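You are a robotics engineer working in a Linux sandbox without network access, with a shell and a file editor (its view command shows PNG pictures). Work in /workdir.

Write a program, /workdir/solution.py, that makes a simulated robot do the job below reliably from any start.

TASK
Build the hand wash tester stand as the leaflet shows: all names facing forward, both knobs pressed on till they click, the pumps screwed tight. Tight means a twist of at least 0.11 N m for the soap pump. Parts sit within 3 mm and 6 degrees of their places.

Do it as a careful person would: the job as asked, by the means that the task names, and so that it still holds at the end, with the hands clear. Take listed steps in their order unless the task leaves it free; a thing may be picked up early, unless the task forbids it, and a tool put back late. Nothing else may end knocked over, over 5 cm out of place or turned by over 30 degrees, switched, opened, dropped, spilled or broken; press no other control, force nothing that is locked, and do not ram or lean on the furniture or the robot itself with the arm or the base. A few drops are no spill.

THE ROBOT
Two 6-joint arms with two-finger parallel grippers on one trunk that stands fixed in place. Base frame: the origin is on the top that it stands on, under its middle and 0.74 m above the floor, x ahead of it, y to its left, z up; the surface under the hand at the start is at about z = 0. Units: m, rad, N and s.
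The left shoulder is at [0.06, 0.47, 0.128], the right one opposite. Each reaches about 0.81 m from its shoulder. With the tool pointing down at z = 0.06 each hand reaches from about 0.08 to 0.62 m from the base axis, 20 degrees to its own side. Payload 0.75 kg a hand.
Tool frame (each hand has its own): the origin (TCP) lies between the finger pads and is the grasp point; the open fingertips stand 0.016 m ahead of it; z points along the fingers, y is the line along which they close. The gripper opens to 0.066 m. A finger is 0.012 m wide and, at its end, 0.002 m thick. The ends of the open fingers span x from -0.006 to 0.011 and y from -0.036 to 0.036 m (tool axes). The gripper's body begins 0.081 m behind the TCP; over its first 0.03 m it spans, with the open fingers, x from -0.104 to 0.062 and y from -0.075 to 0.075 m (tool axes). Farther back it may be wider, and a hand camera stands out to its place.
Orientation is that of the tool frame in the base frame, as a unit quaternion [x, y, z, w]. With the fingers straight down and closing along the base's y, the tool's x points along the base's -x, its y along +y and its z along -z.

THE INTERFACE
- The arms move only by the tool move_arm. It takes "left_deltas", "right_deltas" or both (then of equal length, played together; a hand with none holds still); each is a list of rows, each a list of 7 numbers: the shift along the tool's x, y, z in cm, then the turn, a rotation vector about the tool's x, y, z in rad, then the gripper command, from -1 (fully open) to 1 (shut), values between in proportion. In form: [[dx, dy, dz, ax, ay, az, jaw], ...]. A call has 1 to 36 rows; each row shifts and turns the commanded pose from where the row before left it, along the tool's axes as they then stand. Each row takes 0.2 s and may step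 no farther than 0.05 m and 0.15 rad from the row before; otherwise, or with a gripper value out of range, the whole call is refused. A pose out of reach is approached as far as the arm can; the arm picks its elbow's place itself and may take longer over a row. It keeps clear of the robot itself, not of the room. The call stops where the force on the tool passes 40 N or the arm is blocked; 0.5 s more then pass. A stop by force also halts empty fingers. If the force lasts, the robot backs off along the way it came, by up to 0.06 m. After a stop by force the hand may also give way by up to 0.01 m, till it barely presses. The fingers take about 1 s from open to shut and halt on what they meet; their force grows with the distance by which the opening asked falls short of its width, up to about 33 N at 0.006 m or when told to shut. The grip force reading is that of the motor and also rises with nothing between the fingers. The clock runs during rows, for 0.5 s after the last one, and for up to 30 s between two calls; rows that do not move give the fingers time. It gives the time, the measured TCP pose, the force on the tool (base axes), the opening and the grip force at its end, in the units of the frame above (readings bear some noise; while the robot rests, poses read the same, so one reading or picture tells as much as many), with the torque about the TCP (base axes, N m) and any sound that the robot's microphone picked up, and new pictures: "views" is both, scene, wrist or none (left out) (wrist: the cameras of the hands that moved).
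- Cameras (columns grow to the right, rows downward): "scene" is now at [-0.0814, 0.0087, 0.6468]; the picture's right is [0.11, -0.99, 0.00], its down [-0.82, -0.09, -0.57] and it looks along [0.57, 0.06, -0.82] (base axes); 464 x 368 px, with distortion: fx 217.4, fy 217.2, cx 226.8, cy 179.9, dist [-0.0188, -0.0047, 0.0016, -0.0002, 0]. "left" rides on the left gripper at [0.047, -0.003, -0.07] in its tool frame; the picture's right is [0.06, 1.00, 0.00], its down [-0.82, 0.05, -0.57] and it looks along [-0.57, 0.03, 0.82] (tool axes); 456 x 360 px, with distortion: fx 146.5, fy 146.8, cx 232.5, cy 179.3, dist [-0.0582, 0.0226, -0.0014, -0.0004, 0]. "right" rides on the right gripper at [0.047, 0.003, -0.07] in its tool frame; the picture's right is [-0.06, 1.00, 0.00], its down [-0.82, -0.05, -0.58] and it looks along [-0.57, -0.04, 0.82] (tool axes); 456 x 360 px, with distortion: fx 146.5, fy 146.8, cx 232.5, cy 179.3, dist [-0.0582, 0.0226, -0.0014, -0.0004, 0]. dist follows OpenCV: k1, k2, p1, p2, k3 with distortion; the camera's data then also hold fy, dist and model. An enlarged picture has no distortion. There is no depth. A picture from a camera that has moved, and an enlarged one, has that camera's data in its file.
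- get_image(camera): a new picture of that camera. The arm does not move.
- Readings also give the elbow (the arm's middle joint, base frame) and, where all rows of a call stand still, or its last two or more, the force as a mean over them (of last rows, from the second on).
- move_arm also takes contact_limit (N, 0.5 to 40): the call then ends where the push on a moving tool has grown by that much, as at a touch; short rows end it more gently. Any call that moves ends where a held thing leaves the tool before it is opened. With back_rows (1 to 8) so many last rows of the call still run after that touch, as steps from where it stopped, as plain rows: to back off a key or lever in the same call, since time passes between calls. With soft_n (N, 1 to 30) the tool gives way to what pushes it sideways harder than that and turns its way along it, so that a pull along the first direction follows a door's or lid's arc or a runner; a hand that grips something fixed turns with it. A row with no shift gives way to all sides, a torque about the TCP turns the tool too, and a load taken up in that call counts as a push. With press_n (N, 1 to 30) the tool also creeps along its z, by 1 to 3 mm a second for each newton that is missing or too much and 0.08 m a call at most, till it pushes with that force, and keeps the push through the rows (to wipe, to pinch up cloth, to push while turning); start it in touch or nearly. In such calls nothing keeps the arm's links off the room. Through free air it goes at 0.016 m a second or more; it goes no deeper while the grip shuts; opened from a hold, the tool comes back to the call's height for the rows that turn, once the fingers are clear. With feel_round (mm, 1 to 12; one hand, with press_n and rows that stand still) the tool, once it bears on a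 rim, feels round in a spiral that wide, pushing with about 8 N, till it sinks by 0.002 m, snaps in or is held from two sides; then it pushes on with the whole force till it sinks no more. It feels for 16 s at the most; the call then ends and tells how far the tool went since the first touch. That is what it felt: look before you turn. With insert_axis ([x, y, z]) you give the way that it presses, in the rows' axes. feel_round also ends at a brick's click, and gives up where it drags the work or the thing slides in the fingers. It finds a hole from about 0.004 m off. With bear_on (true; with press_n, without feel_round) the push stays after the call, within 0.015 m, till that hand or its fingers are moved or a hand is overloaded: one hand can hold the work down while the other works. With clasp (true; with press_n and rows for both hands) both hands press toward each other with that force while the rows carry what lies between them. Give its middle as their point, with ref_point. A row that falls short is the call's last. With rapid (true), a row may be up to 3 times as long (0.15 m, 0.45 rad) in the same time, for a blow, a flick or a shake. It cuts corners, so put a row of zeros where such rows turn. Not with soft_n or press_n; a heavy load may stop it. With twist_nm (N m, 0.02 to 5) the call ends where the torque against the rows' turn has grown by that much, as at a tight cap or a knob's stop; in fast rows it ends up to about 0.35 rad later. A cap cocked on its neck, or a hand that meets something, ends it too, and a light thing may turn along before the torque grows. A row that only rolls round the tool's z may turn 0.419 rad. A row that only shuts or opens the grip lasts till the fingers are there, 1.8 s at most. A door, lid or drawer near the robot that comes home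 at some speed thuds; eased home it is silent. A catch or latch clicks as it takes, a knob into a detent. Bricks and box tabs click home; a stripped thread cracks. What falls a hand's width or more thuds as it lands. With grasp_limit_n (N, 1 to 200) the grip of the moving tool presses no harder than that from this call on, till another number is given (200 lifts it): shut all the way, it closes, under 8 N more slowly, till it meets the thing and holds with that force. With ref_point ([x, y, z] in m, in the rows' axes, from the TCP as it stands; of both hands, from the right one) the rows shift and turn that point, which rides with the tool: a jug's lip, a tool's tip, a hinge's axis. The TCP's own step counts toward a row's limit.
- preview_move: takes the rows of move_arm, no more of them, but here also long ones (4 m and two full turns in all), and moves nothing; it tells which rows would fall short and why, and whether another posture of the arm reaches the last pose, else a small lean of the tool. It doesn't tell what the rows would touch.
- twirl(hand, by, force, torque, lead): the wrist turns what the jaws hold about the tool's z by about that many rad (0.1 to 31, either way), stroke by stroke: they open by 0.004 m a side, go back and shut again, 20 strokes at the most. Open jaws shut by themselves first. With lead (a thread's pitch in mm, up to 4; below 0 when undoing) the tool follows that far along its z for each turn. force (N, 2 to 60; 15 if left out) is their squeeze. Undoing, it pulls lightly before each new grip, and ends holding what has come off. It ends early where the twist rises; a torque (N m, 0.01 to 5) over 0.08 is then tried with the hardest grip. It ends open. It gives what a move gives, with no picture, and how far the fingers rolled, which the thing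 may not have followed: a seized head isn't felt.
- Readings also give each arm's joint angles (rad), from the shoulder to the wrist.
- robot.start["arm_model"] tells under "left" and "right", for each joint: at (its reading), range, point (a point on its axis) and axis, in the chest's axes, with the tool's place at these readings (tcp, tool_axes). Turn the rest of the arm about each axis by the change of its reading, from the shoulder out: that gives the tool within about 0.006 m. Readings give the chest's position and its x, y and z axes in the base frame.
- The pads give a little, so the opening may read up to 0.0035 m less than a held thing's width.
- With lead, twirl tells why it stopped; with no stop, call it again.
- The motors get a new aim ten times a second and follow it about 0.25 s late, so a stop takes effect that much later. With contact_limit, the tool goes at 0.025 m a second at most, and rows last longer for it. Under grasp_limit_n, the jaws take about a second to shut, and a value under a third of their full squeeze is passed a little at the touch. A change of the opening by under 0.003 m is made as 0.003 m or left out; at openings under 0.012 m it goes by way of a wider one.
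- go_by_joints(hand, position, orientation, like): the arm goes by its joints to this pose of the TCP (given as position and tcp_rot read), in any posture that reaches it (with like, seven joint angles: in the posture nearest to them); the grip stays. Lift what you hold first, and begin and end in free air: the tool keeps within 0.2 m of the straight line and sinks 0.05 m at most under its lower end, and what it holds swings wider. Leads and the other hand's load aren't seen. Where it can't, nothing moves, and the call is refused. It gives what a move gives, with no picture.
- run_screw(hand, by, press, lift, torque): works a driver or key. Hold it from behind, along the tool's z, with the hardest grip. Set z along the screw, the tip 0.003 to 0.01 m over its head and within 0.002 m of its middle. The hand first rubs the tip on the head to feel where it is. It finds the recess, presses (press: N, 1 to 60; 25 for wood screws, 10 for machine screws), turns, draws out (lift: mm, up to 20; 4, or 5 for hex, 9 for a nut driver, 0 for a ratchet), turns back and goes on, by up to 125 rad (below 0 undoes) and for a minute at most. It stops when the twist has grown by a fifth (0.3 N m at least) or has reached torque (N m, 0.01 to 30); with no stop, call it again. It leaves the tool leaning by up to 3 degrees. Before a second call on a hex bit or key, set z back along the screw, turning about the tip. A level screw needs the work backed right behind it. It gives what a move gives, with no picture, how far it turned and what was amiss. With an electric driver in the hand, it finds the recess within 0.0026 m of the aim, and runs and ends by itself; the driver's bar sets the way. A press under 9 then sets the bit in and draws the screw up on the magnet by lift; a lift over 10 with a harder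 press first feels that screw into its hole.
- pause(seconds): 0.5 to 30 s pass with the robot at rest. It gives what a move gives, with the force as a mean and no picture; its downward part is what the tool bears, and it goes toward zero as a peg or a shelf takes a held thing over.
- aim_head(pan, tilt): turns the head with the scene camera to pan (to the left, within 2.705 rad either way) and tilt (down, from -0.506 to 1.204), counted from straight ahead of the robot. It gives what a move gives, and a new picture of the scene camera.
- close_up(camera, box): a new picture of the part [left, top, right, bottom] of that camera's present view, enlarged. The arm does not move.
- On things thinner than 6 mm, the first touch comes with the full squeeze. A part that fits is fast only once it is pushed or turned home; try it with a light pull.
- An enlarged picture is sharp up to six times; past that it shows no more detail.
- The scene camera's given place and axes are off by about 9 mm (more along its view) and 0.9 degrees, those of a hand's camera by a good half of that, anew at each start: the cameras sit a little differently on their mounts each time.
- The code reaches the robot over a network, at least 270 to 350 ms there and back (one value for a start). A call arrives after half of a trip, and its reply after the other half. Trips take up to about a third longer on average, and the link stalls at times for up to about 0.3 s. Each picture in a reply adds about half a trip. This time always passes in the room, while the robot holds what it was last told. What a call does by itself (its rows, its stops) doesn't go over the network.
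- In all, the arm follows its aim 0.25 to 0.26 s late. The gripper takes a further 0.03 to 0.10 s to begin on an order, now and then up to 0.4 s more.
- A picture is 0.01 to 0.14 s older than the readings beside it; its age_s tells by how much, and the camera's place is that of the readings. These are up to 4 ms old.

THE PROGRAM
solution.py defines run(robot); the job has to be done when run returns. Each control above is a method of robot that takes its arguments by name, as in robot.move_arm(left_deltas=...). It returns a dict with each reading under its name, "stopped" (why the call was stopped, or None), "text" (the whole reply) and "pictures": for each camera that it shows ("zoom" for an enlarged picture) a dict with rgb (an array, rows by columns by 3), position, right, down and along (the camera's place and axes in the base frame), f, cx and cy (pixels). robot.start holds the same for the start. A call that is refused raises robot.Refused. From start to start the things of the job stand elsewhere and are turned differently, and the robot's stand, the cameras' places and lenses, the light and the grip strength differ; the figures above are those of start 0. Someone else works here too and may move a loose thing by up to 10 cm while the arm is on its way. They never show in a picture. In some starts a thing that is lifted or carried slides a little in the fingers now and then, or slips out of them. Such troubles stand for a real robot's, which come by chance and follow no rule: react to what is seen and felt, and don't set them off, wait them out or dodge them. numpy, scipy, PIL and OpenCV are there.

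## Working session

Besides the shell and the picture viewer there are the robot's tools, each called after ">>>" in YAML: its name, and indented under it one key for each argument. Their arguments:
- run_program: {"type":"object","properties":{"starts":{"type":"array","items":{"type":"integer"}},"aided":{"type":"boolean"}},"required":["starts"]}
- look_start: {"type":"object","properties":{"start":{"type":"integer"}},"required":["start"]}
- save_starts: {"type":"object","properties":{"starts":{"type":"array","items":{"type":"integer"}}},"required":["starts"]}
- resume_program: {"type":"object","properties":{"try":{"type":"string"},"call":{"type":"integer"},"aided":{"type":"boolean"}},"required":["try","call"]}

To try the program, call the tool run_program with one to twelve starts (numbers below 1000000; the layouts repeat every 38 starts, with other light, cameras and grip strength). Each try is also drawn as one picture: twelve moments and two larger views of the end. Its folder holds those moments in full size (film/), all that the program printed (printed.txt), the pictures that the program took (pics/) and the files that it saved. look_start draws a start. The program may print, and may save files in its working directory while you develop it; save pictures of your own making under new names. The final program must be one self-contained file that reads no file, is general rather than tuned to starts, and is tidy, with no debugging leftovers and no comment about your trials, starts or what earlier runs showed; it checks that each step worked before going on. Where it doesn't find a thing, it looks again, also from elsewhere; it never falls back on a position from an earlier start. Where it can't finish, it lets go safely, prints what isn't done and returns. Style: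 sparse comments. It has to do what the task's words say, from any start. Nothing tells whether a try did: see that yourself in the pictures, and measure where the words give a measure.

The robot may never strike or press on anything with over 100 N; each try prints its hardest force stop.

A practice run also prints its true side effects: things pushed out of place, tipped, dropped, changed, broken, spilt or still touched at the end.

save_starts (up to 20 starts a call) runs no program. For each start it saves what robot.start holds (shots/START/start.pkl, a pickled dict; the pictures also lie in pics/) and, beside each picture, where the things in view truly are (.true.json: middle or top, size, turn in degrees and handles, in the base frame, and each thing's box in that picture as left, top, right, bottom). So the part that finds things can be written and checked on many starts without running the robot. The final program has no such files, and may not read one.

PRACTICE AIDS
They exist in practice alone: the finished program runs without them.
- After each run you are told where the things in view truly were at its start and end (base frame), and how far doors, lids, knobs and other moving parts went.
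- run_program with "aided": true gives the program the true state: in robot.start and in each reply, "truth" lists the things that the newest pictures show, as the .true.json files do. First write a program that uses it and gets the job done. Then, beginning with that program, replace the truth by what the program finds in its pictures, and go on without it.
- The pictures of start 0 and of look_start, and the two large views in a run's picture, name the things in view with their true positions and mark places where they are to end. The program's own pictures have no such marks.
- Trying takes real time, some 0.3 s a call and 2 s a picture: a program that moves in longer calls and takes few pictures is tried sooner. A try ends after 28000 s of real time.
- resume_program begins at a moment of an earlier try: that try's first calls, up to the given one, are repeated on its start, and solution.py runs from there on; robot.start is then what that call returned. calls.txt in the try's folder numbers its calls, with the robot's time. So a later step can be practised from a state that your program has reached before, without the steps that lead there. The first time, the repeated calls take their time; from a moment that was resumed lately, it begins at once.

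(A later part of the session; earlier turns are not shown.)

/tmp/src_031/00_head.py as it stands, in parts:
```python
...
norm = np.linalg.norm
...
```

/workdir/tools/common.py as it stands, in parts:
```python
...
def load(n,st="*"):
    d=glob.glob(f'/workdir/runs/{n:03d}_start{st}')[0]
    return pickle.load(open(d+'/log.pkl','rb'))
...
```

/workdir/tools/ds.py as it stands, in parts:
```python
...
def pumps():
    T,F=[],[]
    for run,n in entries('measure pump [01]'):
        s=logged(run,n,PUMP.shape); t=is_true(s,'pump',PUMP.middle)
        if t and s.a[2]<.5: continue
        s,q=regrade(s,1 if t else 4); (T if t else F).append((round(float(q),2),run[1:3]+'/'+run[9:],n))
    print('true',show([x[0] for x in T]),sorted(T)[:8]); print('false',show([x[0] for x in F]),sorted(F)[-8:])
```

```bash
cd /workdir; grep -o "heard: [a-z ,]*" runs/031*/debug.txt | sed 's/.*debug.txt://' | sort | uniq -c; grep -n -B6 -A8 -E "40 N|passed|blocked" runs/031_start131/debug.txt | cut -c1-260; cat > tools/pumps.py <<'E'
# pumps.py run_glob: true nozzle yaw (relative to base) at each see_pump
import pickle,glob,sys,os,numpy as np
for run in sorted(glob.glob('/workdir/runs/'+sys.argv[1])):
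    H={}
    for l in open(run+'/debug.txt'):
        w=l.split()
        if len(w)>2 and w[2]=='pump' and '#' in w[1]:
            n=int(w[1].split('#')[1]); d=pickle.load(open(run+'/fits/%03d.pkl'%n,'rb')); p=d['guess']['start'][:3,3]
            t=min([t for t in d['truth'] if t['name']=='soap pump'],key=lambda t:np.linalg.norm(np.array(t['centre'])-p))
            b=min([t for t in d['truth'] if 'bottle' in t['name']],key=lambda t:np.linalg.norm(np.array(t['centre'])-p))
            h=H.setdefault(b['name'].split()[0],[w[0][1:]+':']); h.append('%d/%d'%((t['yaw']-b['yaw']+180)%360-180,t['centre'][2]*1000))
        elif len(w)>2 and w[2]=='pulled': h.append('aim')
    for k,h in H.items():
        if len(sys.argv)<3 or abs(int(h[-1].split('/')[0]))>int(sys.argv[2]): print(run.split('start')[1],k,*h)
E
python tools/pumps.py '03[01]*' 4
```

```text
     20 heard: snap
      4 heard: snap 
374-[440 1209s]#177 base 0.767 319 [-0.98  0.9   0.62 -0.16  0.01  0.2 ] [0.1  0.24 0.38 0.18 0.18 0.07]
375-[441 1209s]#178 pump 0.906 0.927 [-0.04 -0.56 -0.04  0.35 -0.25 -2.11]
376-[444 1217s] at grasp [ 0.6   0.06  1.81  0.05 -0.19  0.31]
377-[445 1219s] collar 29.0 [ 0.41 -0.24  1.81] -1.52 0.0 True
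378-[447 1223s] pulled 8.532 [0.8, 2.3, 0.0]
379-[449 1230s] before [ 1.32 -1.72  5.05  0.51 -0.35 -0.24]
380:[450 1243s]    >> move_arm {'press_n': 10, 'feel_round': 6} the right: [-0.0002, 0.0021, -0.0055] | stops so far: 1, the hardest at 40 N | stopped in row 3 (right hand): the force on the tool passed its limit at 40 N (the readings are from after the stop).
381-[451 1244s] felt [ 1.45  0.84 -0.51  0.66 -0.8  -0.74] 29.0
382:[452 1246s]    >> move_arm {} stops so far: 1, the hardest at 40 N
383:[453 1248s]    >> move_arm {} stops so far: 1, the hardest at 40 N
384-[454 1248s]#179 base 0.887 307 [-1.04 -1.53 -0.68  0.26  0.27 -0.55] [0.12 0.2  0.33 0.18 0.14 0.07]
385-[455 1248s]#180 pump 0.91 0.952 [ 0.06  0.14 -0.37 -0.04 -0.7  -2.15]
386:[456 1253s]    >> move_arm {} stops so far: 1, the hardest at 40 N
387:[457 1257s]    >> move_arm {'contact_limit': 18} stops so far: 1, the hardest at 40 N
388:[458 1258s]    >> move_arm {} stops so far: 1, the hardest at 40 N
389-[458 1258s] at grasp [1.49 0.33 0.55 0.01 0.02 0.35]
390:[459 1261s]    >> move_arm {'grasp_limit_n': 20} stops so far: 1, the hardest at 40 N
391-[459 1261s] collar 29.0 [1.89 0.73 0.68] -0.037 0.0 False
392:[460 1270s]    >> move_arm {'press_n': 3, 'twist_nm': 0.16, 'ref_point': [0.003, 0.0, 0.0]} stops so far: 1, the hardest at 40 N
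393:[461 1273s]    >> move_arm {'press_n': 3, 'twist_nm': 0.16, 'ref_point': [0.003, 0.0, 0.0]} stops so far: 1, the hardest at 40 N
394-[462 1274s] rolled 5.297 5.297 [2.94 1.56 0.14] 0.0
395:[463 1276s]    >> move_arm {} stops so far: 1, the hardest at 40 N
396:[464 1278s]    >> move_arm {} stops so far: 1, the hardest at 40 N
397-[465 1278s]#181 base 0.82 306 [ 0.69  0.22  0.06 -0.18  0.    0.24] [0.11 0.26 0.35 0.22 0.15 0.08]
398-[466 1278s]#182 pump 0.879 0.88 [-0.82  0.53 -0.66  0.05 -0.29  0.18]
399:[467 1288s]    >> move_arm {} stops so far: 1, the hardest at 40 N
400:[468 1291s]    >> move_arm {} stops so far: 1, the hardest at 40 N
401:[469 1295s]    >> move_arm {'contact_limit': 18} stops so far: 1, the hardest at 40 N
402:[470 1297s]    >> move_arm {} stops so far: 1, the hardest at 40 N
403-[470 1297s] at grasp [-0.1  -0.19 -0.46 -0.01 -0.12  0.08]
404:[471 1299s]    >> move_arm {'grasp_limit_n': 20} stops so far: 1, the hardest at 40 N
405-[471 1299s] collar 29.3 [-0.   -0.29 -0.46] 0.952 5.294 False
406:[472 1307s]    >> move_arm {'press_n': 3, 'twist_nm': 0.16, 'ref_point': [0.003, 0.0, 0.0]} stops so far: 1, the hardest at 40 N
407:[473 1312s]    >> move_arm {'press_n': 3, 'twist_nm': 0.16, 'ref_point': [0.003, 0.0, 0.0]} stops so far: 1, the hardest at 40 N
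408-[474 1313s] rolled 5.885 11.179 [ 1.1   0.35 -1.29] -0.01
409:[475 1314s]    >> move_arm {} stops so far: 1, the hardest at 40 N
410:[476 1317s]    >> move_arm {} stops so far: 1, the hardest at 40 N
411-[477 1317s]#183 base 0.843 263 [-0.24 -0.15 -0.1   0.05  0.02  0.01] [0.1  0.22 0.32 0.21 0.16 0.09]
412-[478 1317s]#184 pump 0.851 0.831 [-0.42  0.79 -0.52 -0.05 -0.27  1.01]
413:[479 1326s]    >> move_arm {} stops so far: 1, the hardest at 40 N
414:[480 1329s]    >> move_arm {'contact_limit': 18} stops so far: 1, the hardest at 40 N
415:[481 1331s]    >> move_arm {} stops so far: 1, the hardest at 40 N
416-[481 1331s] at grasp [ 0.22 -0.97 -2.42 -0.58  0.1  -0.03]
417:[482 1333s]    >> move_arm {'grasp_limit_n': 20} stops so far: 1, the hardest at 40 N
418-[482 1333s] collar 29.0 [ 0.32 -0.47 -2.39] 1.367 11.161 False
419:[483 1336s]    >> move_arm {'press_n': 3, 'twist_nm': 0.16, 'ref_point': [0.003, 0.0, 0.0]} stops so far: 1, the hardest at 40 N
420-[484 1338s] rolled 1.095 12.257 [ 0.59  0.76 -2.11] 0.05
421:[485 1339s]    >> move_arm {'grasp_limit_n': 200} stops so far: 1, the hardest at 40 N
422:[486 1345s]    >> move_arm {'press_n': 3, 'twist_nm': 0.24, 'ref_point': [0.003, 0.0, 0.0]} stops so far: 1, the hardest at 40 N | stopped in row 14 (right hand): the torque grew by the amount asked.
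423-[487 1346s] rolled 0.352 12.609 [ 1.01  0.64 -1.94] 0.01
424:[488 1347s]    >> move_arm {'press_n': 3, 'twist_nm': 0.24, 'ref_point': [0.003, 0.0, 0.0]} stops so far: 1, the hardest at 40 N | stopped in row 4 (right hand): the torque grew by the amount asked.
425-[489 1348s] rolled 0.026 12.635 [ 1.2   0.71 -2.04] 0.02
426:[490 1350s]    >> move_arm {} stops so far: 1, the hardest at 40 N
427:[491 1353s]    >> move_arm {} stops so far: 1, the hardest at 40 N
428-[492 1353s]#185 base 0.845 402 [-0.55  0.3   0.32 -0.24  0.14 -0.1 ] [0.06 0.16 0.22 0.11 0.17 0.04]
429-[493 1353s]#186 pump 0.848 0.926 [-0.66 -0.58 -0.51  0.2  -0.36  5.23]
430:[494 1359s]    >> move_arm {} stops so far: 1, the hardest at 40 N
431-[495 1359s]#187 base 0.785 372 [ 1.33  0.01 -3.09  0.23 -0.45 -0.08] [0.6  0.31 0.92 0.33 0.35 0.26]
432-[495 1359s] CHECKPOINT 495
433-[495 1359s] take pump right [ 0.53 -0.28  0.02] [ 0.22  0.52 -0.82]
434:[496 1368s]    >> move_arm {} stops so far: 1, the hardest at 40 N
435-[497 1368s]#188 measure pump 0.837 1.0 [ 0.49 -0.69  1.24 -5.14 -1.89 -1.1 ]
436:[498 1373s]    >> move_arm {'contact_limit': 18} stops so far: 1, the hardest at 40 N
437:[499 1375s]    >> move_arm {} stops so far: 1, the hardest at 40 N
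438-[499 1375s] at grasp [ 0.32  0.54  3.11  0.45 -0.11  0.17]
439:[500 1376s]    >> move_arm {'grasp_limit_n': 200} stops so far: 1, the hardest at 40 N
440-[500 1376s] gripped pump 29.0 27.3
441:[501 1379s]    >> move_arm {} stops so far: 1, the hardest at 40 N
442-[502 1379s]#189 held pump 0.769 93 [ 1.11  0.08  0.07 -0.   -0.06  0.03]
443-[502 1379s] insert 0.09 [ 0.98 -0.02 -0.18]
444:[503 1388s]    >> move_arm {} stops so far: 1, the hardest at 40 N
445:[504 1390s]    >> move_arm {} stops so far: 1, the hardest at 40 N
446-[505 1390s]#190 held pump 0.86 111 [-0.98  0.15  1.15 -0.01 -2.93  0.17]
447-[505 1390s]#191 base 0.0 0 [ 0.    0.   -0.53  0.   -0.13  0.  ] [2.5  2.5  1.2  0.4  0.4  0.83]
448:[506 1393s]    >> move_arm {} stops so far: 1, the hardest at 40 N
449-[507 1393s]#192 held pump 0.831 108 [-0.03  0.08  0.04 -0.   -0.    0.01]
450-[507 1393s]#193 base 0.0 0 [ 0.    0.   -0.54  0.   -0.13  0.  ] [2.5  2.5  1.2  0.4  0.4  0.83]
451:[508 1398s]    >> move_arm {} stops so far: 1, the hardest at 40 N
452-[509 1398s]#194 held pump 0.76 76 [-0.11 -0.03  0.09  0.   -0.01  0.  ]
453-[509 1398s]#195 base 0.814 83 [-0.55  0.09 -0.49  0.16 -0.18  0.06] [0.75 0.21 0.25 0.14 0.27 0.37]
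454:[510 1402s]    >> move_arm {} stops so far: 1, the hardest at 40 N
455-[510 1402s] before [ 0.23 -0.64  5.06  0.26 -1.08  0.23]
456:[511 1411s]    >> move_arm {'press_n': 10, 'feel_round': 6} the right: [0.0032, 0.0022, -0.0049] | stops so far: 1, the hardest at 40 N | stopped in row 3 (right hand): SANK.
457-[512 1412s] felt [ 3.44  2.2   0.48  0.48 -1.09  0.66] 29.0
458:[513 1413s]    >> move_arm {} stops so far: 1, the hardest at 40 N
459:[514 1416s]    >> move_arm {} stops so far: 1, the hardest at 40 N
460:[515 1422s]    >> move_arm {} stops so far: 1, the hardest at 40 N
461-[516 1422s]#196 base 0.798 352 [ 0.77  0.24  1.21 -0.15  0.19 -0.03] [0.59 0.3  0.91 0.33 0.35 0.25]
462-[516 1422s] CHECKPOINT 516
463:[517 1427s]    >> move_arm {} stops so far: 1, the hardest at 40 N
464-[518 1427s]#197 base 0.799 370 [-1.06  0.52  1.15 -0.16  0.    0.06] [0.12 0.19 0.31 0.18 0.17 0.07]
465-[519 1427s]#198 pump 0.905 0.901 [-0.26 -0.95  2.84  3.77  0.27 11.47]
466:[520 1435s]    >> move_arm {} stops so far: 1, the hardest at 40 N
467:[521 1438s]    >> move_arm {'contact_limit': 18} stops so far: 1, the hardest at 40 N
468:[522 1440s]    >> move_arm {} stops so far: 1, the hardest at 40 N
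469-[522 1440s] at grasp [ 2.66 -3.75 -0.03 -0.3   0.    0.02]
470:[523 1442s]    >> move_arm {'grasp_limit_n': 200} stops so far: 1, the hardest at 40 N
471-[523 1442s] collar 29.0 [ 2.95 -3.46  0.18] -1.196 0.0 True
472:[524 1444s]    >> move_arm {} stops so far: 1, the hardest at 40 N
473:[525 1446s]    >> move_arm {} stops so far: 1, the hardest at 40 N
474-[525 1446s] pulled 7.886 [0.0, 0.8, -0.4]
475:[526 1450s]    >> move_arm {} stops so far: 1, the hardest at 40 N
476:[527 1453s]    >> move_arm {} stops so far: 1, the hardest at 40 N
477-[527 1453s] before [ 0.12  0.06  5.15  0.54 -0.43 -0.23]
478:[528 1466s]    >> move_arm {'press_n': 10, 'feel_round': 6} the right: [-0.0015, -0.005, -0.0047] | stops so far: 1, the hardest at 40 N | stopped in row 3 (right hand): SANK.
479-[529 1467s] felt [-0.11 -3.28  0.39  1.78 -1.11  0.01] 28.7
480:[530 1468s]    >> move_arm {} stops so far: 1, the hardest at 40 N
481:[531 1471s]    >> move_arm {} stops so far: 1, the hardest at 40 N
482-[532 1471s]#199 base 0.883 414 [-0.21  0.03 -0.38  0.04  0.   -0.05] [0.07 0.21 0.26 0.13 0.16 0.04]
483-[533 1471s]#200 pump 0.859 0.957 [-0.15 -0.2  -0.34  0.1  -0.14  0.83]
484:[534 1480s]    >> move_arm {} stops so far: 1, the hardest at 40 N
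485:[535 1484s]    >> move_arm {'contact_limit': 18} stops so far: 1, the hardest at 40 N
486:[536 1486s]    >> move_arm {} stops so far: 1, the hardest at 40 N
487-[536 1486s] at grasp [ 1.73  0.92  0.63  0.09 -0.09  0.23]
488:[537 1488s]    >> move_arm {'grasp_limit_n': 20} stops so far: 1, the hardest at 40 N
489-[537 1488s] collar 29.3 [1.12 1.22 0.62] 0.015 0.0 False
490:[538 1496s]    >> move_arm {'press_n': 3, 'twist_nm': 0.16, 'ref_point': [0.003, 0.0, 0.0]} stops so far: 1, the hardest at 40 N
491:[539 1499s]    >> move_arm {'press_n': 3, 'twist_nm': 0.16, 'ref_point': [0.003, 0.0, 0.0]} stops so far: 1, the hardest at 40 N
492-[540 1500s] rolled 5.422 5.422 [ 2.93  0.51 -0.26] 0.03
493:[541 1502s]    >> move_arm {} stops so far: 1, the hardest at 40 N
494:[542 1504s]    >> move_arm {} stops so far: 1, the hardest at 40 N
495-[543 1504s]#201 base 0.821 192 [ 0.51 -0.38 -0.52  0.15  0.09  0.24] [0.17 0.42 0.5  0.32 0.17 0.14]
496-[544 1504s]#202 pump 0.833 0.878 [-0.62  0.78 -0.48  0.11 -0.11 -0.36]
497:[545 1514s]    >> move_arm {} stops so far: 1, the hardest at 40 N
498:[546 1517s]    >> move_arm {} stops so far: 1, the hardest at 40 N
499:[547 1521s]    >> move_arm {'contact_limit': 18} stops so far: 1, the hardest at 40 N
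500:[548 1523s]    >> move_arm {} stops so far: 1, the hardest at 40 N
501-[548 1523s] at grasp [-0.12  2.34 -0.62  0.18 -0.15  0.18]
502:[549 1525s]    >> move_arm {'grasp_limit_n': 20} stops so far: 1, the hardest at 40 N
503-[549 1525s] collar 29.3 [-0.4   1.54 -0.63] 0.87 5.428 False
504:[550 1535s]    >> move_arm {'press_n': 3, 'twist_nm': 0.16, 'ref_point': [0.003, 0.0, 0.0]} stops so far: 1, the hardest at 40 N
505:[551 1539s]    >> move_arm {'press_n': 3, 'twist_nm': 0.16, 'ref_point': [0.003, 0.0, 0.0]} stops so far: 1, the hardest at 40 N
506-[552 1540s] rolled 5.869 11.297 [ 1.45  1.15 -0.69] -0.03
507:[553 1542s]    >> move_arm {} stops so far: 1, the hardest at 40 N
508:[554 1544s]    >> move_arm {} stops so far: 1, the hardest at 40 N
509-[555 1544s]#203 base 0.974 186 [ 0.14  0.54  0.12 -0.01 -0.02 -0.03] [0.18 0.43 0.51 0.31 0.17 0.15]
510-[556 1544s]#204 pump 0.894 0.929 [-0.33  0.37 -0.44  0.08 -0.18  0.49]
511:[557 1553s]    >> move_arm {} stops so far: 1, the hardest at 40 N
512:[558 1557s]    >> move_arm {'contact_limit': 18} stops so far: 1, the hardest at 40 N
513:[559 1559s]    >> move_arm {} stops so far: 1, the hardest at 40 N
514-[559 1559s] at grasp [-2.05  1.9   1.58  0.14 -0.1   0.76]
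515:[560 1561s]    >> move_arm {'grasp_limit_n': 20} stops so far: 1, the hardest at 40 N
516-[560 1561s] collar 29.3 [-1.65  1.5   1.56] 1.292 11.289 False
517:[561 1565s]    >> move_arm {'press_n': 3, 'twist_nm': 0.16, 'ref_point': [0.003, 0.0, 0.0]} stops so far: 1, the hardest at 40 N
518-[562 1566s] rolled 0.955 12.243 [1.38 0.75 1.44] 0.04
519:[563 1567s]    >> move_arm {'grasp_limit_n': 200} stops so far: 1, the hardest at 40 N
520:[564 1574s]    >> move_arm {'press_n': 3, 'twist_nm': 0.24, 'ref_point': [0.003, 0.0, 0.0]} stops so far: 1, the hardest at 40 N | stopped in row 16 (right hand): the torque grew by the amount asked.
521-[565 1575s] rolled 0.448 12.692 [ 2.81 -0.01  1.54] 0.0
522:[566 1576s]    >> move_arm {'press_n': 3, 'twist_nm': 0.24, 'ref_point': [0.003, 0.0, 0.0]} stops so far: 1, the hardest at 40 N | stopped in row 4 (right hand): the torque grew by the amount asked.
523-[567 1578s] rolled 0.023 12.715 [ 3.19 -0.15  1.63] 0.03
524:[568 1579s]    >> move_arm {} stops so far: 1, the hardest at 40 N
525:[569 1582s]    >> move_arm {} stops so far: 1, the hardest at 40 N
526-[570 1582s]#205 base 0.84 414 [-0.92 -0.1   0.87 -0.26  0.26 -0.2 ] [0.06 0.2  0.24 0.13 0.16 0.05]
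527-[571 1582s]#206 pump 0.844 0.841 [-0.76 -0.64 -0.78  0.24 -0.31  8.96]
528:[572 1588s]    >> move_arm {} stops so far: 1, the hardest at 40 N
529-[573 1588s]#207 base 0.764 349 [ 1.47 -0.39 -2.67  0.2  -0.34  0.01] [0.59 0.31 0.92 0.33 0.35 0.26]
530-[573 1588s] CHECKPOINT 573
531-[573 1588s] take pump right [ 0.22 -0.35  0.02] [-0.11 -0.75 -0.65]
532:[574 1597s]    >> move_arm {} stops so far: 1, the hardest at 40 N
533:[575 1598s]    >> move_arm {} stops so far: 1, the hardest at 40 N
534-[576 1598s]#208 measure pump 0.875 1.0 [-0.75  0.12 -0.95 -0.22 -1.6  -0.23]
535:[577 1603s]    >> move_arm {'contact_limit': 18} stops so far: 1, the hardest at 40 N
536:[578 1605s]    >> move_arm {} stops so far: 1, the hardest at 40 N
537-[578 1605s] at grasp [-0.06  6.56  4.11  0.28  0.09  0.02]
538:[579 1606s]    >> move_arm {'grasp_limit_n': 200} stops so far: 1, the hardest at 40 N
539-[579 1606s] gripped pump 29.0 27.4
540:[580 1609s]    >> move_arm {} stops so far: 1, the hardest at 40 N
541-[581 1609s]#209 held pump 0.71 44 [-0.33  0.43 -0.14  0.04 -0.05  0.08]
542-[581 1609s] insert -0.03 [ 0.87 -0.01 -0.5 ]
543:[582 1616s]    >> move_arm {} stops so far: 1, the hardest at 40 N
544-[583 1616s]#210 held pump 0.688 44 [ 0.01  0.05  0.33 -0.   -0.04  0.01]
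545-[583 1616s]#211 base 0.822 152 [-1.38 -0.25  0.2   0.05  0.06 -0.31] [0.18 0.39 0.84 0.37 0.3  0.23]
546:[584 1620s]    >> move_arm {} stops so far: 1, the hardest at 40 N
547-[585 1620s]#212 held pump 0.828 48 [-0.04 -0.    0.05 -0.   -0.02  0.01]
548-[585 1620s]#213 base 0.92 103 [-0.02 -0.06 -0.69 -0.04 -0.17  0.05] [0.18 0.23 0.89 0.36 0.31 0.24]
549:[586 1624s]    >> move_arm {} stops so far: 1, the hardest at 40 N
550-[586 1624s] before [ 1.03  0.22  4.8   0.56 -0.58 -0.32]
551:[587 1627s]    >> move_arm {'press_n': 10, 'feel_round': 6} the right: [0.0007, -0.0002, -0.0053] | stops so far: 1, the hardest at 40 N | stopped in row 3 (right hand): SANK.
552-[588 1628s] felt [ 2.11  0.81 -0.51  0.73 -1.21 -0.26] 29.0
553:[589 1630s]    >> move_arm {} stops so far: 1, the hardest at 40 N
554:[590 1632s]    >> move_arm {} stops so far: 1, the hardest at 40 N
555:[591 1640s]    >> move_arm {} stops so far: 1, the hardest at 40 N
556-[592 1640s]#214 base 0.773 340 [ 1.54 -1.15  1.17  0.01  0.11  0.24] [0.59 0.31 0.92 0.33 0.35 0.26]
557-[592 1640s] CHECKPOINT 592
558:[593 1646s]    >> move_arm {} stops so far: 1, the hardest at 40 N
559-[594 1646s]#215 base 0.846 318 [-1.09 -0.31  0.44  0.07 -0.26  0.23] [0.1  0.33 0.39 0.22 0.16 0.07]
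560-[595 1646s]#216 pump 0.81 0.778 [ 0.22  0.89 -0.01 -0.09 -0.2  -0.27]
561:[596 1650s]    >> move_arm {} stops so far: 1, the hardest at 40 N
562:[597 1653s]    >> move_arm {'contact_limit': 18} stops so far: 1, the hardest at 40 N
563:[598 1655s]    >> move_arm {} stops so far: 1, the hardest at 40 N
564-[598 1655s] at grasp [ 0.18  2.03 -2.11  0.54  0.17  0.1 ]
565:[599 1656s]    >> move_arm {'grasp_limit_n': 200} stops so far: 1, the hardest at 40 N
566-[599 1656s] collar 28.7 [ 0.07  2.32 -0.8 ] -1.226 0.0 True
567:[600 1658s]    >> move_arm {} stops so far: 1, the hardest at 40 N
568:[601 1661s]    >> move_arm {} stops so far: 1, the hardest at 40 N
569-[601 1661s] pulled 6.71 [1.4, -1.5, -0.3]
570:[602 1665s]    >> move_arm {} stops so far: 1, the hardest at 40 N
571:[603 1668s]    >> move_arm {} stops so far: 1, the hardest at 40 N
572-[603 1668s] before [-0.95  0.36  4.66 -0.13  0.1   0.16]
573:[604 1686s]    >> move_arm {'press_n': 10, 'feel_round': 6} the left: [-0.0026, 0.0044, -0.0062] | stops so far: 1, the hardest at 40 N
574-[605 1687s] felt [-2.15  2.73 -1.46 -2.91 -1.74  0.29] 28.4
575:[606 1688s]    >> move_arm {} stops so far: 1, the hardest at 40 N
576:[607 1691s]    >> move_arm {} stops so far: 1, the hardest at 40 N
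577-[608 1691s]#217 base 0.8 324 [-0.96  0.82 -0.55  0.03  0.2   0.01] [0.08 0.31 0.35 0.18 0.22 0.05]
578-[609 1691s]#218 pump 0.894 0.944 [-0.47 -0.51  0.1  -0.13 -0.38 -3.19]
579:[610 1696s]    >> move_arm {} stops so far: 1, the hardest at 40 N
580:[611 1699s]    >> move_arm {'contact_limit': 18} stops so far: 1, the hardest at 40 N
581:[612 1701s]    >> move_arm {} stops so far: 1, the hardest at 40 N
582-[612 1701s] at grasp [-0.51  0.27 -0.53  0.34  0.19  0.01]
583:[613 1703s]    >> move_arm {'grasp_limit_n': 20} stops so far: 1, the hardest at 40 N
584-[613 1703s] collar 29.0 [-0.2  -0.52  1.06] -0.056 0.0 False
585:[614 1712s]    >> move_arm {'press_n': 3, 'twist_nm': 0.16, 'ref_point': [0.003, 0.0, 0.0]} stops so far: 1, the hardest at 40 N
586:[615 1714s]    >> move_arm {'press_n': 3, 'twist_nm': 0.16, 'ref_point': [0.003, 0.0, 0.0]} stops so far: 1, the hardest at 40 N
587-[616 1715s] rolled 4.219 4.219 [-0.97 -1.97 -0.2 ] 0.0
588:[617 1717s]    >> move_arm {} stops so far: 1, the hardest at 40 N
589:[618 1719s]    >> move_arm {} stops so far: 1, the hardest at 40 N
590-[619 1719s]#219 base 0.825 264 [ 0.23  0.58  0.97  0.15 -0.27  0.13] [0.11 0.37 0.36 0.22 0.17 0.1 ]
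591-[620 1719s]#220 pump 0.871 0.94 [ 0.75 -0.1  -0.08 -0.21  0.1   0.68]
592:[621 1730s]    >> move_arm {} stops so far: 1, the hardest at 40 N
593:[622 1733s]    >> move_arm {} stops so far: 1, the hardest at 40 N
594:[623 1737s]    >> move_arm {'contact_limit': 18} stops so far: 1, the hardest at 40 N
595:[624 1738s]    >> move_arm {} stops so far: 1, the hardest at 40 N
596-[624 1738s] at grasp [ 1.72 -0.32  1.41 -0.4  -0.12  0.06]
597:[625 1741s]    >> move_arm {'grasp_limit_n': 20} stops so far: 1, the hardest at 40 N
598-[625 1741s] collar 29.0 [ 1.52 -0.42  1.5 ] 2.021 4.207 False
599:[626 1750s]    >> move_arm {'press_n': 3, 'twist_nm': 0.16, 'ref_point': [0.003, 0.0, 0.0]} stops so far: 1, the hardest at 40 N
600:[627 1754s]    >> move_arm {'press_n': 3, 'twist_nm': 0.16, 'ref_point': [0.003, 0.0, 0.0]} stops so far: 1, the hardest at 40 N
601-[628 1755s] rolled 5.845 10.052 [ 0.01 -2.35  0.83] 0.01
602:[629 1757s]    >> move_arm {} stops so far: 1, the hardest at 40 N
603:[630 1759s]    >> move_arm {} stops so far: 1, the hardest at 40 N
604-[631 1759s]#221 base 0.776 228 [-0.03 -0.09 -0.4   0.02  0.33 -0.03] [0.12 0.36 0.36 0.22 0.17 0.11]
605-[632 1759s]#222 pump 0.823 0.896 [ 0.27  0.01 -0.43 -0.28 -0.32  0.26]
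606:[633 1768s]    >> move_arm {} stops so far: 1, the hardest at 40 N
607:[634 1772s]    >> move_arm {'contact_limit': 18} stops so far: 1, the hardest at 40 N
608:[635 1774s]    >> move_arm {} stops so far: 1, the hardest at 40 N
609-[635 1774s] at grasp [-0.46  0.11  0.56  0.01  0.16 -0.35]
610:[636 1776s]    >> move_arm {'grasp_limit_n': 20} stops so far: 1, the hardest at 40 N
611-[636 1776s] collar 29.0 [-0.46  0.11  0.96] 2.464 10.047 False
612:[637 1781s]    >> move_arm {'press_n': 3, 'twist_nm': 0.16, 'ref_point': [0.003, 0.0, 0.0]} stops so far: 1, the hardest at 40 N
613-[638 1782s] rolled 2.203 12.25 [-0.8  -2.17  0.49] 0.0
614:[639 1784s]    >> move_arm {'grasp_limit_n': 200} stops so far: 1, the hardest at 40 N
615:[640 1789s]    >> move_arm {'press_n': 3, 'twist_nm': 0.24, 'ref_point': [0.003, 0.0, 0.0]} stops so far: 1, the hardest at 40 N | stopped in row 13 (left hand): the torque grew by the amount asked.
616-[641 1790s] rolled 0.33 12.58 [-0.67 -1.99  0.4 ] 0.01
617:[642 1792s]    >> move_arm {'press_n': 3, 'twist_nm': 0.24, 'ref_point': [0.003, 0.0, 0.0]} stops so far: 1, the hardest at 40 N | stopped in row 4 (left hand): the torque grew by the amount asked.
618-[643 1793s] rolled 0.036 12.616 [-0.56 -1.79  0.4 ] -0.03
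619:[644 1794s]    >> move_arm {} stops so far: 1, the hardest at 40 N
620:[645 1797s]    >> move_arm {} stops so far: 1, the hardest at 40 N
621-[646 1797s]#223 base 0.871 277 [-0.01 -0.28 -0.28 -0.3  -0.16 -0.16] [0.1  0.28 0.41 0.22 0.15 0.06]
622-[647 1797s]#224 pump 0.891 0.88 [ 0.3   0.19 -0.37  0.18 -0.47  3.31]
623:[648 1804s]    >> move_arm {} stops so far: 1, the hardest at 40 N
624-[649 1804s]#225 base 0.803 338 [ 1.28  0.2   1.05  0.05  0.16 -0.01] [0.59 0.32 0.92 0.34 0.35 0.26]
625-[649 1804s] CHECKPOINT 649
626:[650 1810s]    >> move_arm {} stops so far: 1, the hardest at 40 N
627-[651 1810s]#226 base 0.848 473 [-0.56 -0.53  0.96  0.33  0.23  0.1 ] [0.14 0.14 0.19 0.1  0.18 0.08]
628-[652 1810s]#227 seated pink tile 0.846 0.632 [ 0.02 -0.17 -0.31 -0.03  0.    0.01]
629-[653 1810s]#228 seated yellow tile 1.0 0.625 [ 0.05 -0.18 -0.33 -0.02  0.01  0.02]
630-[654 1810s]#229 seated green tile 1.0 0.625 [-0.19  0.35 -0.21  0.02  0.01 -0.02]
631-[655 1810s]#230 seated purple tile 0.868 0.632 [ 0.09  0.07 -0.17  0.   -0.01  0.03]
632:[656 1818s]    >> move_arm {} stops so far: 1, the hardest at 40 N
633-[656 1818s] CHECKPOINT 656
634-[657 1818s] END real 2763.203 cpu 182.177
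79 green 678: -125/85 aim -1/85 57/81 82/78 -19/77
80 pink 426: -73/85 aim -3/85 116/82 143/78 -5/77
83 purple 556: -104/85 aim -3/85 58/81 83/78 -5/77
77 green 602: -96/85 aim -2/85 50/81 77/77 -5/77
82 green 487: -102/85 aim 0/85 55/81 81/78 -15/77
87 yellow 525: -76/85 aim -3/85 120/82 146/78 -22/77
92 green 516: -81/85 aim 0/85 120/82 146/78 -15/77
```

```bash
cd /workdir; wc src/*.py; cat tools/final.sh; cat src/85_screwing.py
```

```text
    97    310   2417 src/00_head.py
   210   1217   9432 src/10_shapes.py
   267   1720  13721 src/20_vision.py
   236   1294  10733 src/30_arm.py
   145    957   7327 src/35_things.py
   140    802   6686 src/40_room.py
   110    637   5439 src/50_calibration.py
   423   2841  23026 src/60_search.py
   143   1061   7863 src/70_plan.py
   273   1476  12423 src/80_handling.py
   134    874   6565 src/85_screwing.py
   101    385   3646 src/90_job.py
  2279  13574 109278 total
#!/bin/sh
# the final program: src without debugging lines
cd /workdir; cat src/*.py | grep -v 'note(' > solution.py; python -m py_compile solution.py; python -m pyflakes solution.py 2>/dev/null; wc solution.py
# ---------------------------------------------------------------- screwing pumps on

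THREAD, PITCH, COLLAR = 4 * np.pi, 0.004 / (2 * np.pi), 0.022
SNUG, TIGHT = 0.16, 0.24  # N m; well over the 0.11 asked for, as the wrist's friction blurs the reading


def nozzle_angle(pump):
    """How far the nozzle of a pump on the stand is turned from the front, anticlockwise."""
    return wrap(heading(pump.seat[:3, 0]) + (pump.nozzle or 0))


def advance(room, pump, angle, threaded):
    """Books a clockwise turn of a pump on the stand."""
    pump.wound = max(pump.wound + angle * threaded, 0)
    height = THREAD_TOP * MM - min(pump.wound, THREAD) * PITCH
    pump.seat = shift((*pump.seat[:2, 3], height)) @ spin(Z, nozzle_angle(pump) - angle)
    pump.pose, pump.nozzle = room.base.pose @ pump.seat, 0


def see_pump(room, arm, pump):
    """Looks down on a pump on its bottle: where its nozzle points, and whether it sits straight."""
    look_at_stand(room, arm)
    advance(room, pump, 0, False)
    view, screens = arm.shoot(carry(pump.pose, cage(26, 26, 0, 42, 0, 2)[:, :3])), room.screens(pump)
    spread, tries = ((1.5, 1.5, 3, 1, 1, 0), 16) if pump.wound > 5 else ((2.5, 2.5, 4, 8, 8, 0), 60)
    body = fit_from_many(Sight(view, PUMP.shape, "white", Guess(pump.pose, spread), screens=screens), tries)
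    find_nozzle(pump, body)
    whole = Sight(view, pump_shape(0), "white", Guess(body.thing.pose @ spin(Z, pump.nozzle or 0), (1, 1, 1, 1, 1, 8)), screens=screens)
    fit([whole], (2, 1.2, 0.8))
    error, pump.nozzle = offset(pump.pose, whole.thing.pose, pump.pose[:3, 3]), 0
    note("pump", body.share, whole.share, error / U6, show=[whole])
    pump.crooked |= whole.share < 0.45 or between(whole.thing.pose[:3, 2], Z) > 6 * DEG
    if whole.share > 0.45 or not pump.wound:
        advance(room, pump, -error[5], pump.wound > 0)


def over_collar(room, arm, pump, aiming):
    """Where to grip the collar, beside the nozzle, and by how much the wrist has to roll to bring that to the front."""
    angles = heading(pump.pose[:3, 1]) + (pump.nozzle or 0) + np.add.outer([0, np.pi], np.linspace(-0.3, 0.3, 13)).ravel()
    tools, q = from_above(room, arm, pump, COLLAR, angles, 0.042)
    if not len(tools):
        raise Failed("no hand reaches over that pump")
    ways = [(max(wrist, 0.5 - wrist, abs(wrist + angle)) + 0.2 * abs(angle) if aiming else wrist, tool, angle)
            for tool, wrist in zip(tools, q[:, 5]) for angle in nozzle_angle(pump) % (2 * np.pi) - np.array([0, 2 * np.pi])]
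    return min(ways, key=lambda way: way[0])[1:]


def stroke_left(arm):
    return JOINT_HIGH[5] - 0.02 + arm.zero[5] - arm.q[5]


def roll(room, arm, pump, angle, pace, twist):
    """Turns the gripped collar along its thread. True if that ends because the twist has grown by so much."""
    start = arm.q[5]
    angle = np.clip(angle, JOINT_LOW[5] + arm.zero[5] - start, stroke_left(arm))
    reply = arm.press(3, np.linspace(0, angle, int(abs(angle) / pace) + 4)[1:], twist_nm=twist, ref_point=PADS.tolist())
    advance(room, pump, arm.q[5] - start, True)
    note("rolled", arm.q[5] - start, pump.wound, (carry(arm.pose, PADS) - pump.pose[:3, 3] - COLLAR * Z) / MM, arm.reading("torque")[2])
    if arm.opening < 0.026:
        raise Failed("the fingers came off the pump")
    return "torque" in (reply["stopped"] or "")


def reseat(room, arm, pump, angle):
    """Takes the gripped pump off its thread, turns it clockwise by the angle and sets it on again."""
    start, place = arm.pose, pump.pose

    def tool_at(height, angle):
        return place @ shift(height * Z) @ spin(Z, -angle) @ inv(arm.grasp)

    arm.held, arm.grasp, pump.crooked = pump, inv(start) @ place, True
    arm.grasp[1, 3] = 0
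    try:
        arm.glide(tool_at(0.007, 0), step=0.003)
        back = max(-0.5, JOINT_LOW[5] - 0.05 - arm.q[5])
        arm.glide(tool_at(0.009, back), start=tool_at(0.007, 0))
        note("pulled", (arm.pose - start)[2, 3] / MM, arm.reading("contact_force"))
        if (arm.pose - start)[2, 3] < 0.003:
            raise Failed("the pump doesn't come off its thread")
        top = tool_at(0.02, angle)
        arm.glide(*[tool_at(0.026, a) for a in np.linspace(back, angle, 7)], top, dwell=2)
        arm.learn(top)
        advance(room, pump, angle, False)
        pump.crooked = not feel_in(arm, pump.pose, top, 6)
    finally:
        arm.held = None


def wind(room, arm, pump):
    """One stroke with the collar gripped: fast while the thread runs free, slowly at its end. True if it is tight."""
    early = pump.wound < THREAD - 0.45 and roll(room, arm, pump, THREAD - 0.3 - pump.wound, 0.12, SNUG)
    twist = SNUG if pump.wound < THREAD - 1 else TIGHT
    if twist == TIGHT:
        arm.grip(0, grasp_limit_n=200)
    start, stops = carry(arm.pose, PADS), 0
    while stops < 2:
        if stroke_left(arm) < 0.3 or norm((carry(arm.pose, PADS) - start)[:2]) > 0.003:  # slipping pads roll aside
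            return False
        stops = stops + 1 if roll(room, arm, pump, np.clip(THREAD + 0.22 - pump.wound, 0.3, 0.55), 0.037, twist) else 0
    if early and pump.wound < 0.4 * THREAD:
        roll(room, arm, pump, -pump.wound, 0.08, 0.14)
        pump.wound, pump.crooked = 0, True
        raise Failed("the pump jams on its thread")
    return True


def screw(room, pump):
    """Screws a pump tight, with a new grip for each stroke. It starts facing forward, so it ends that way too."""
    arm, above, tight = nearest_arm(room, pump, COLLAR, 0.042), shift(0.05 * Z), False
    arm.jaw = OPEN
    visit(room, arm, above @ over_collar(room, arm, pump, not pump.wound)[0])
    for stroke in range(13):
        see_pump(room, arm, pump)
        if tight:
            pump.done = True
            return
        askew = pump.aimings < 4 and abs(nozzle_angle(pump)) > (3 + pump.aimings ** 2) * DEG
        aiming = not pump.wound and (askew or pump.crooked and stroke < 3)
        tool, angle = over_collar(room, arm, pump, aiming)
        room.travel(arm, above @ tool, 0.008)
        reach_in(arm, tool, 0.042, 0.045)
        arm.grip(0, grasp_limit_n=200 if aiming else 20)
        note("collar", arm.opening * 1000, (arm.pose - tool)[:3, 3] / MM, nozzle_angle(pump), pump.wound, aiming)
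        if not 0.026 < arm.opening < 0.033:
            raise Failed("the fingers missed the pump's collar")
        if aiming:
            pump.aimings += 1
            reseat(room, arm, pump, angle)
        else:
            tight = wind(room, arm, pump)
        let_go(arm, 0.05)
    raise Failed("the pump doesn't get tight")
```

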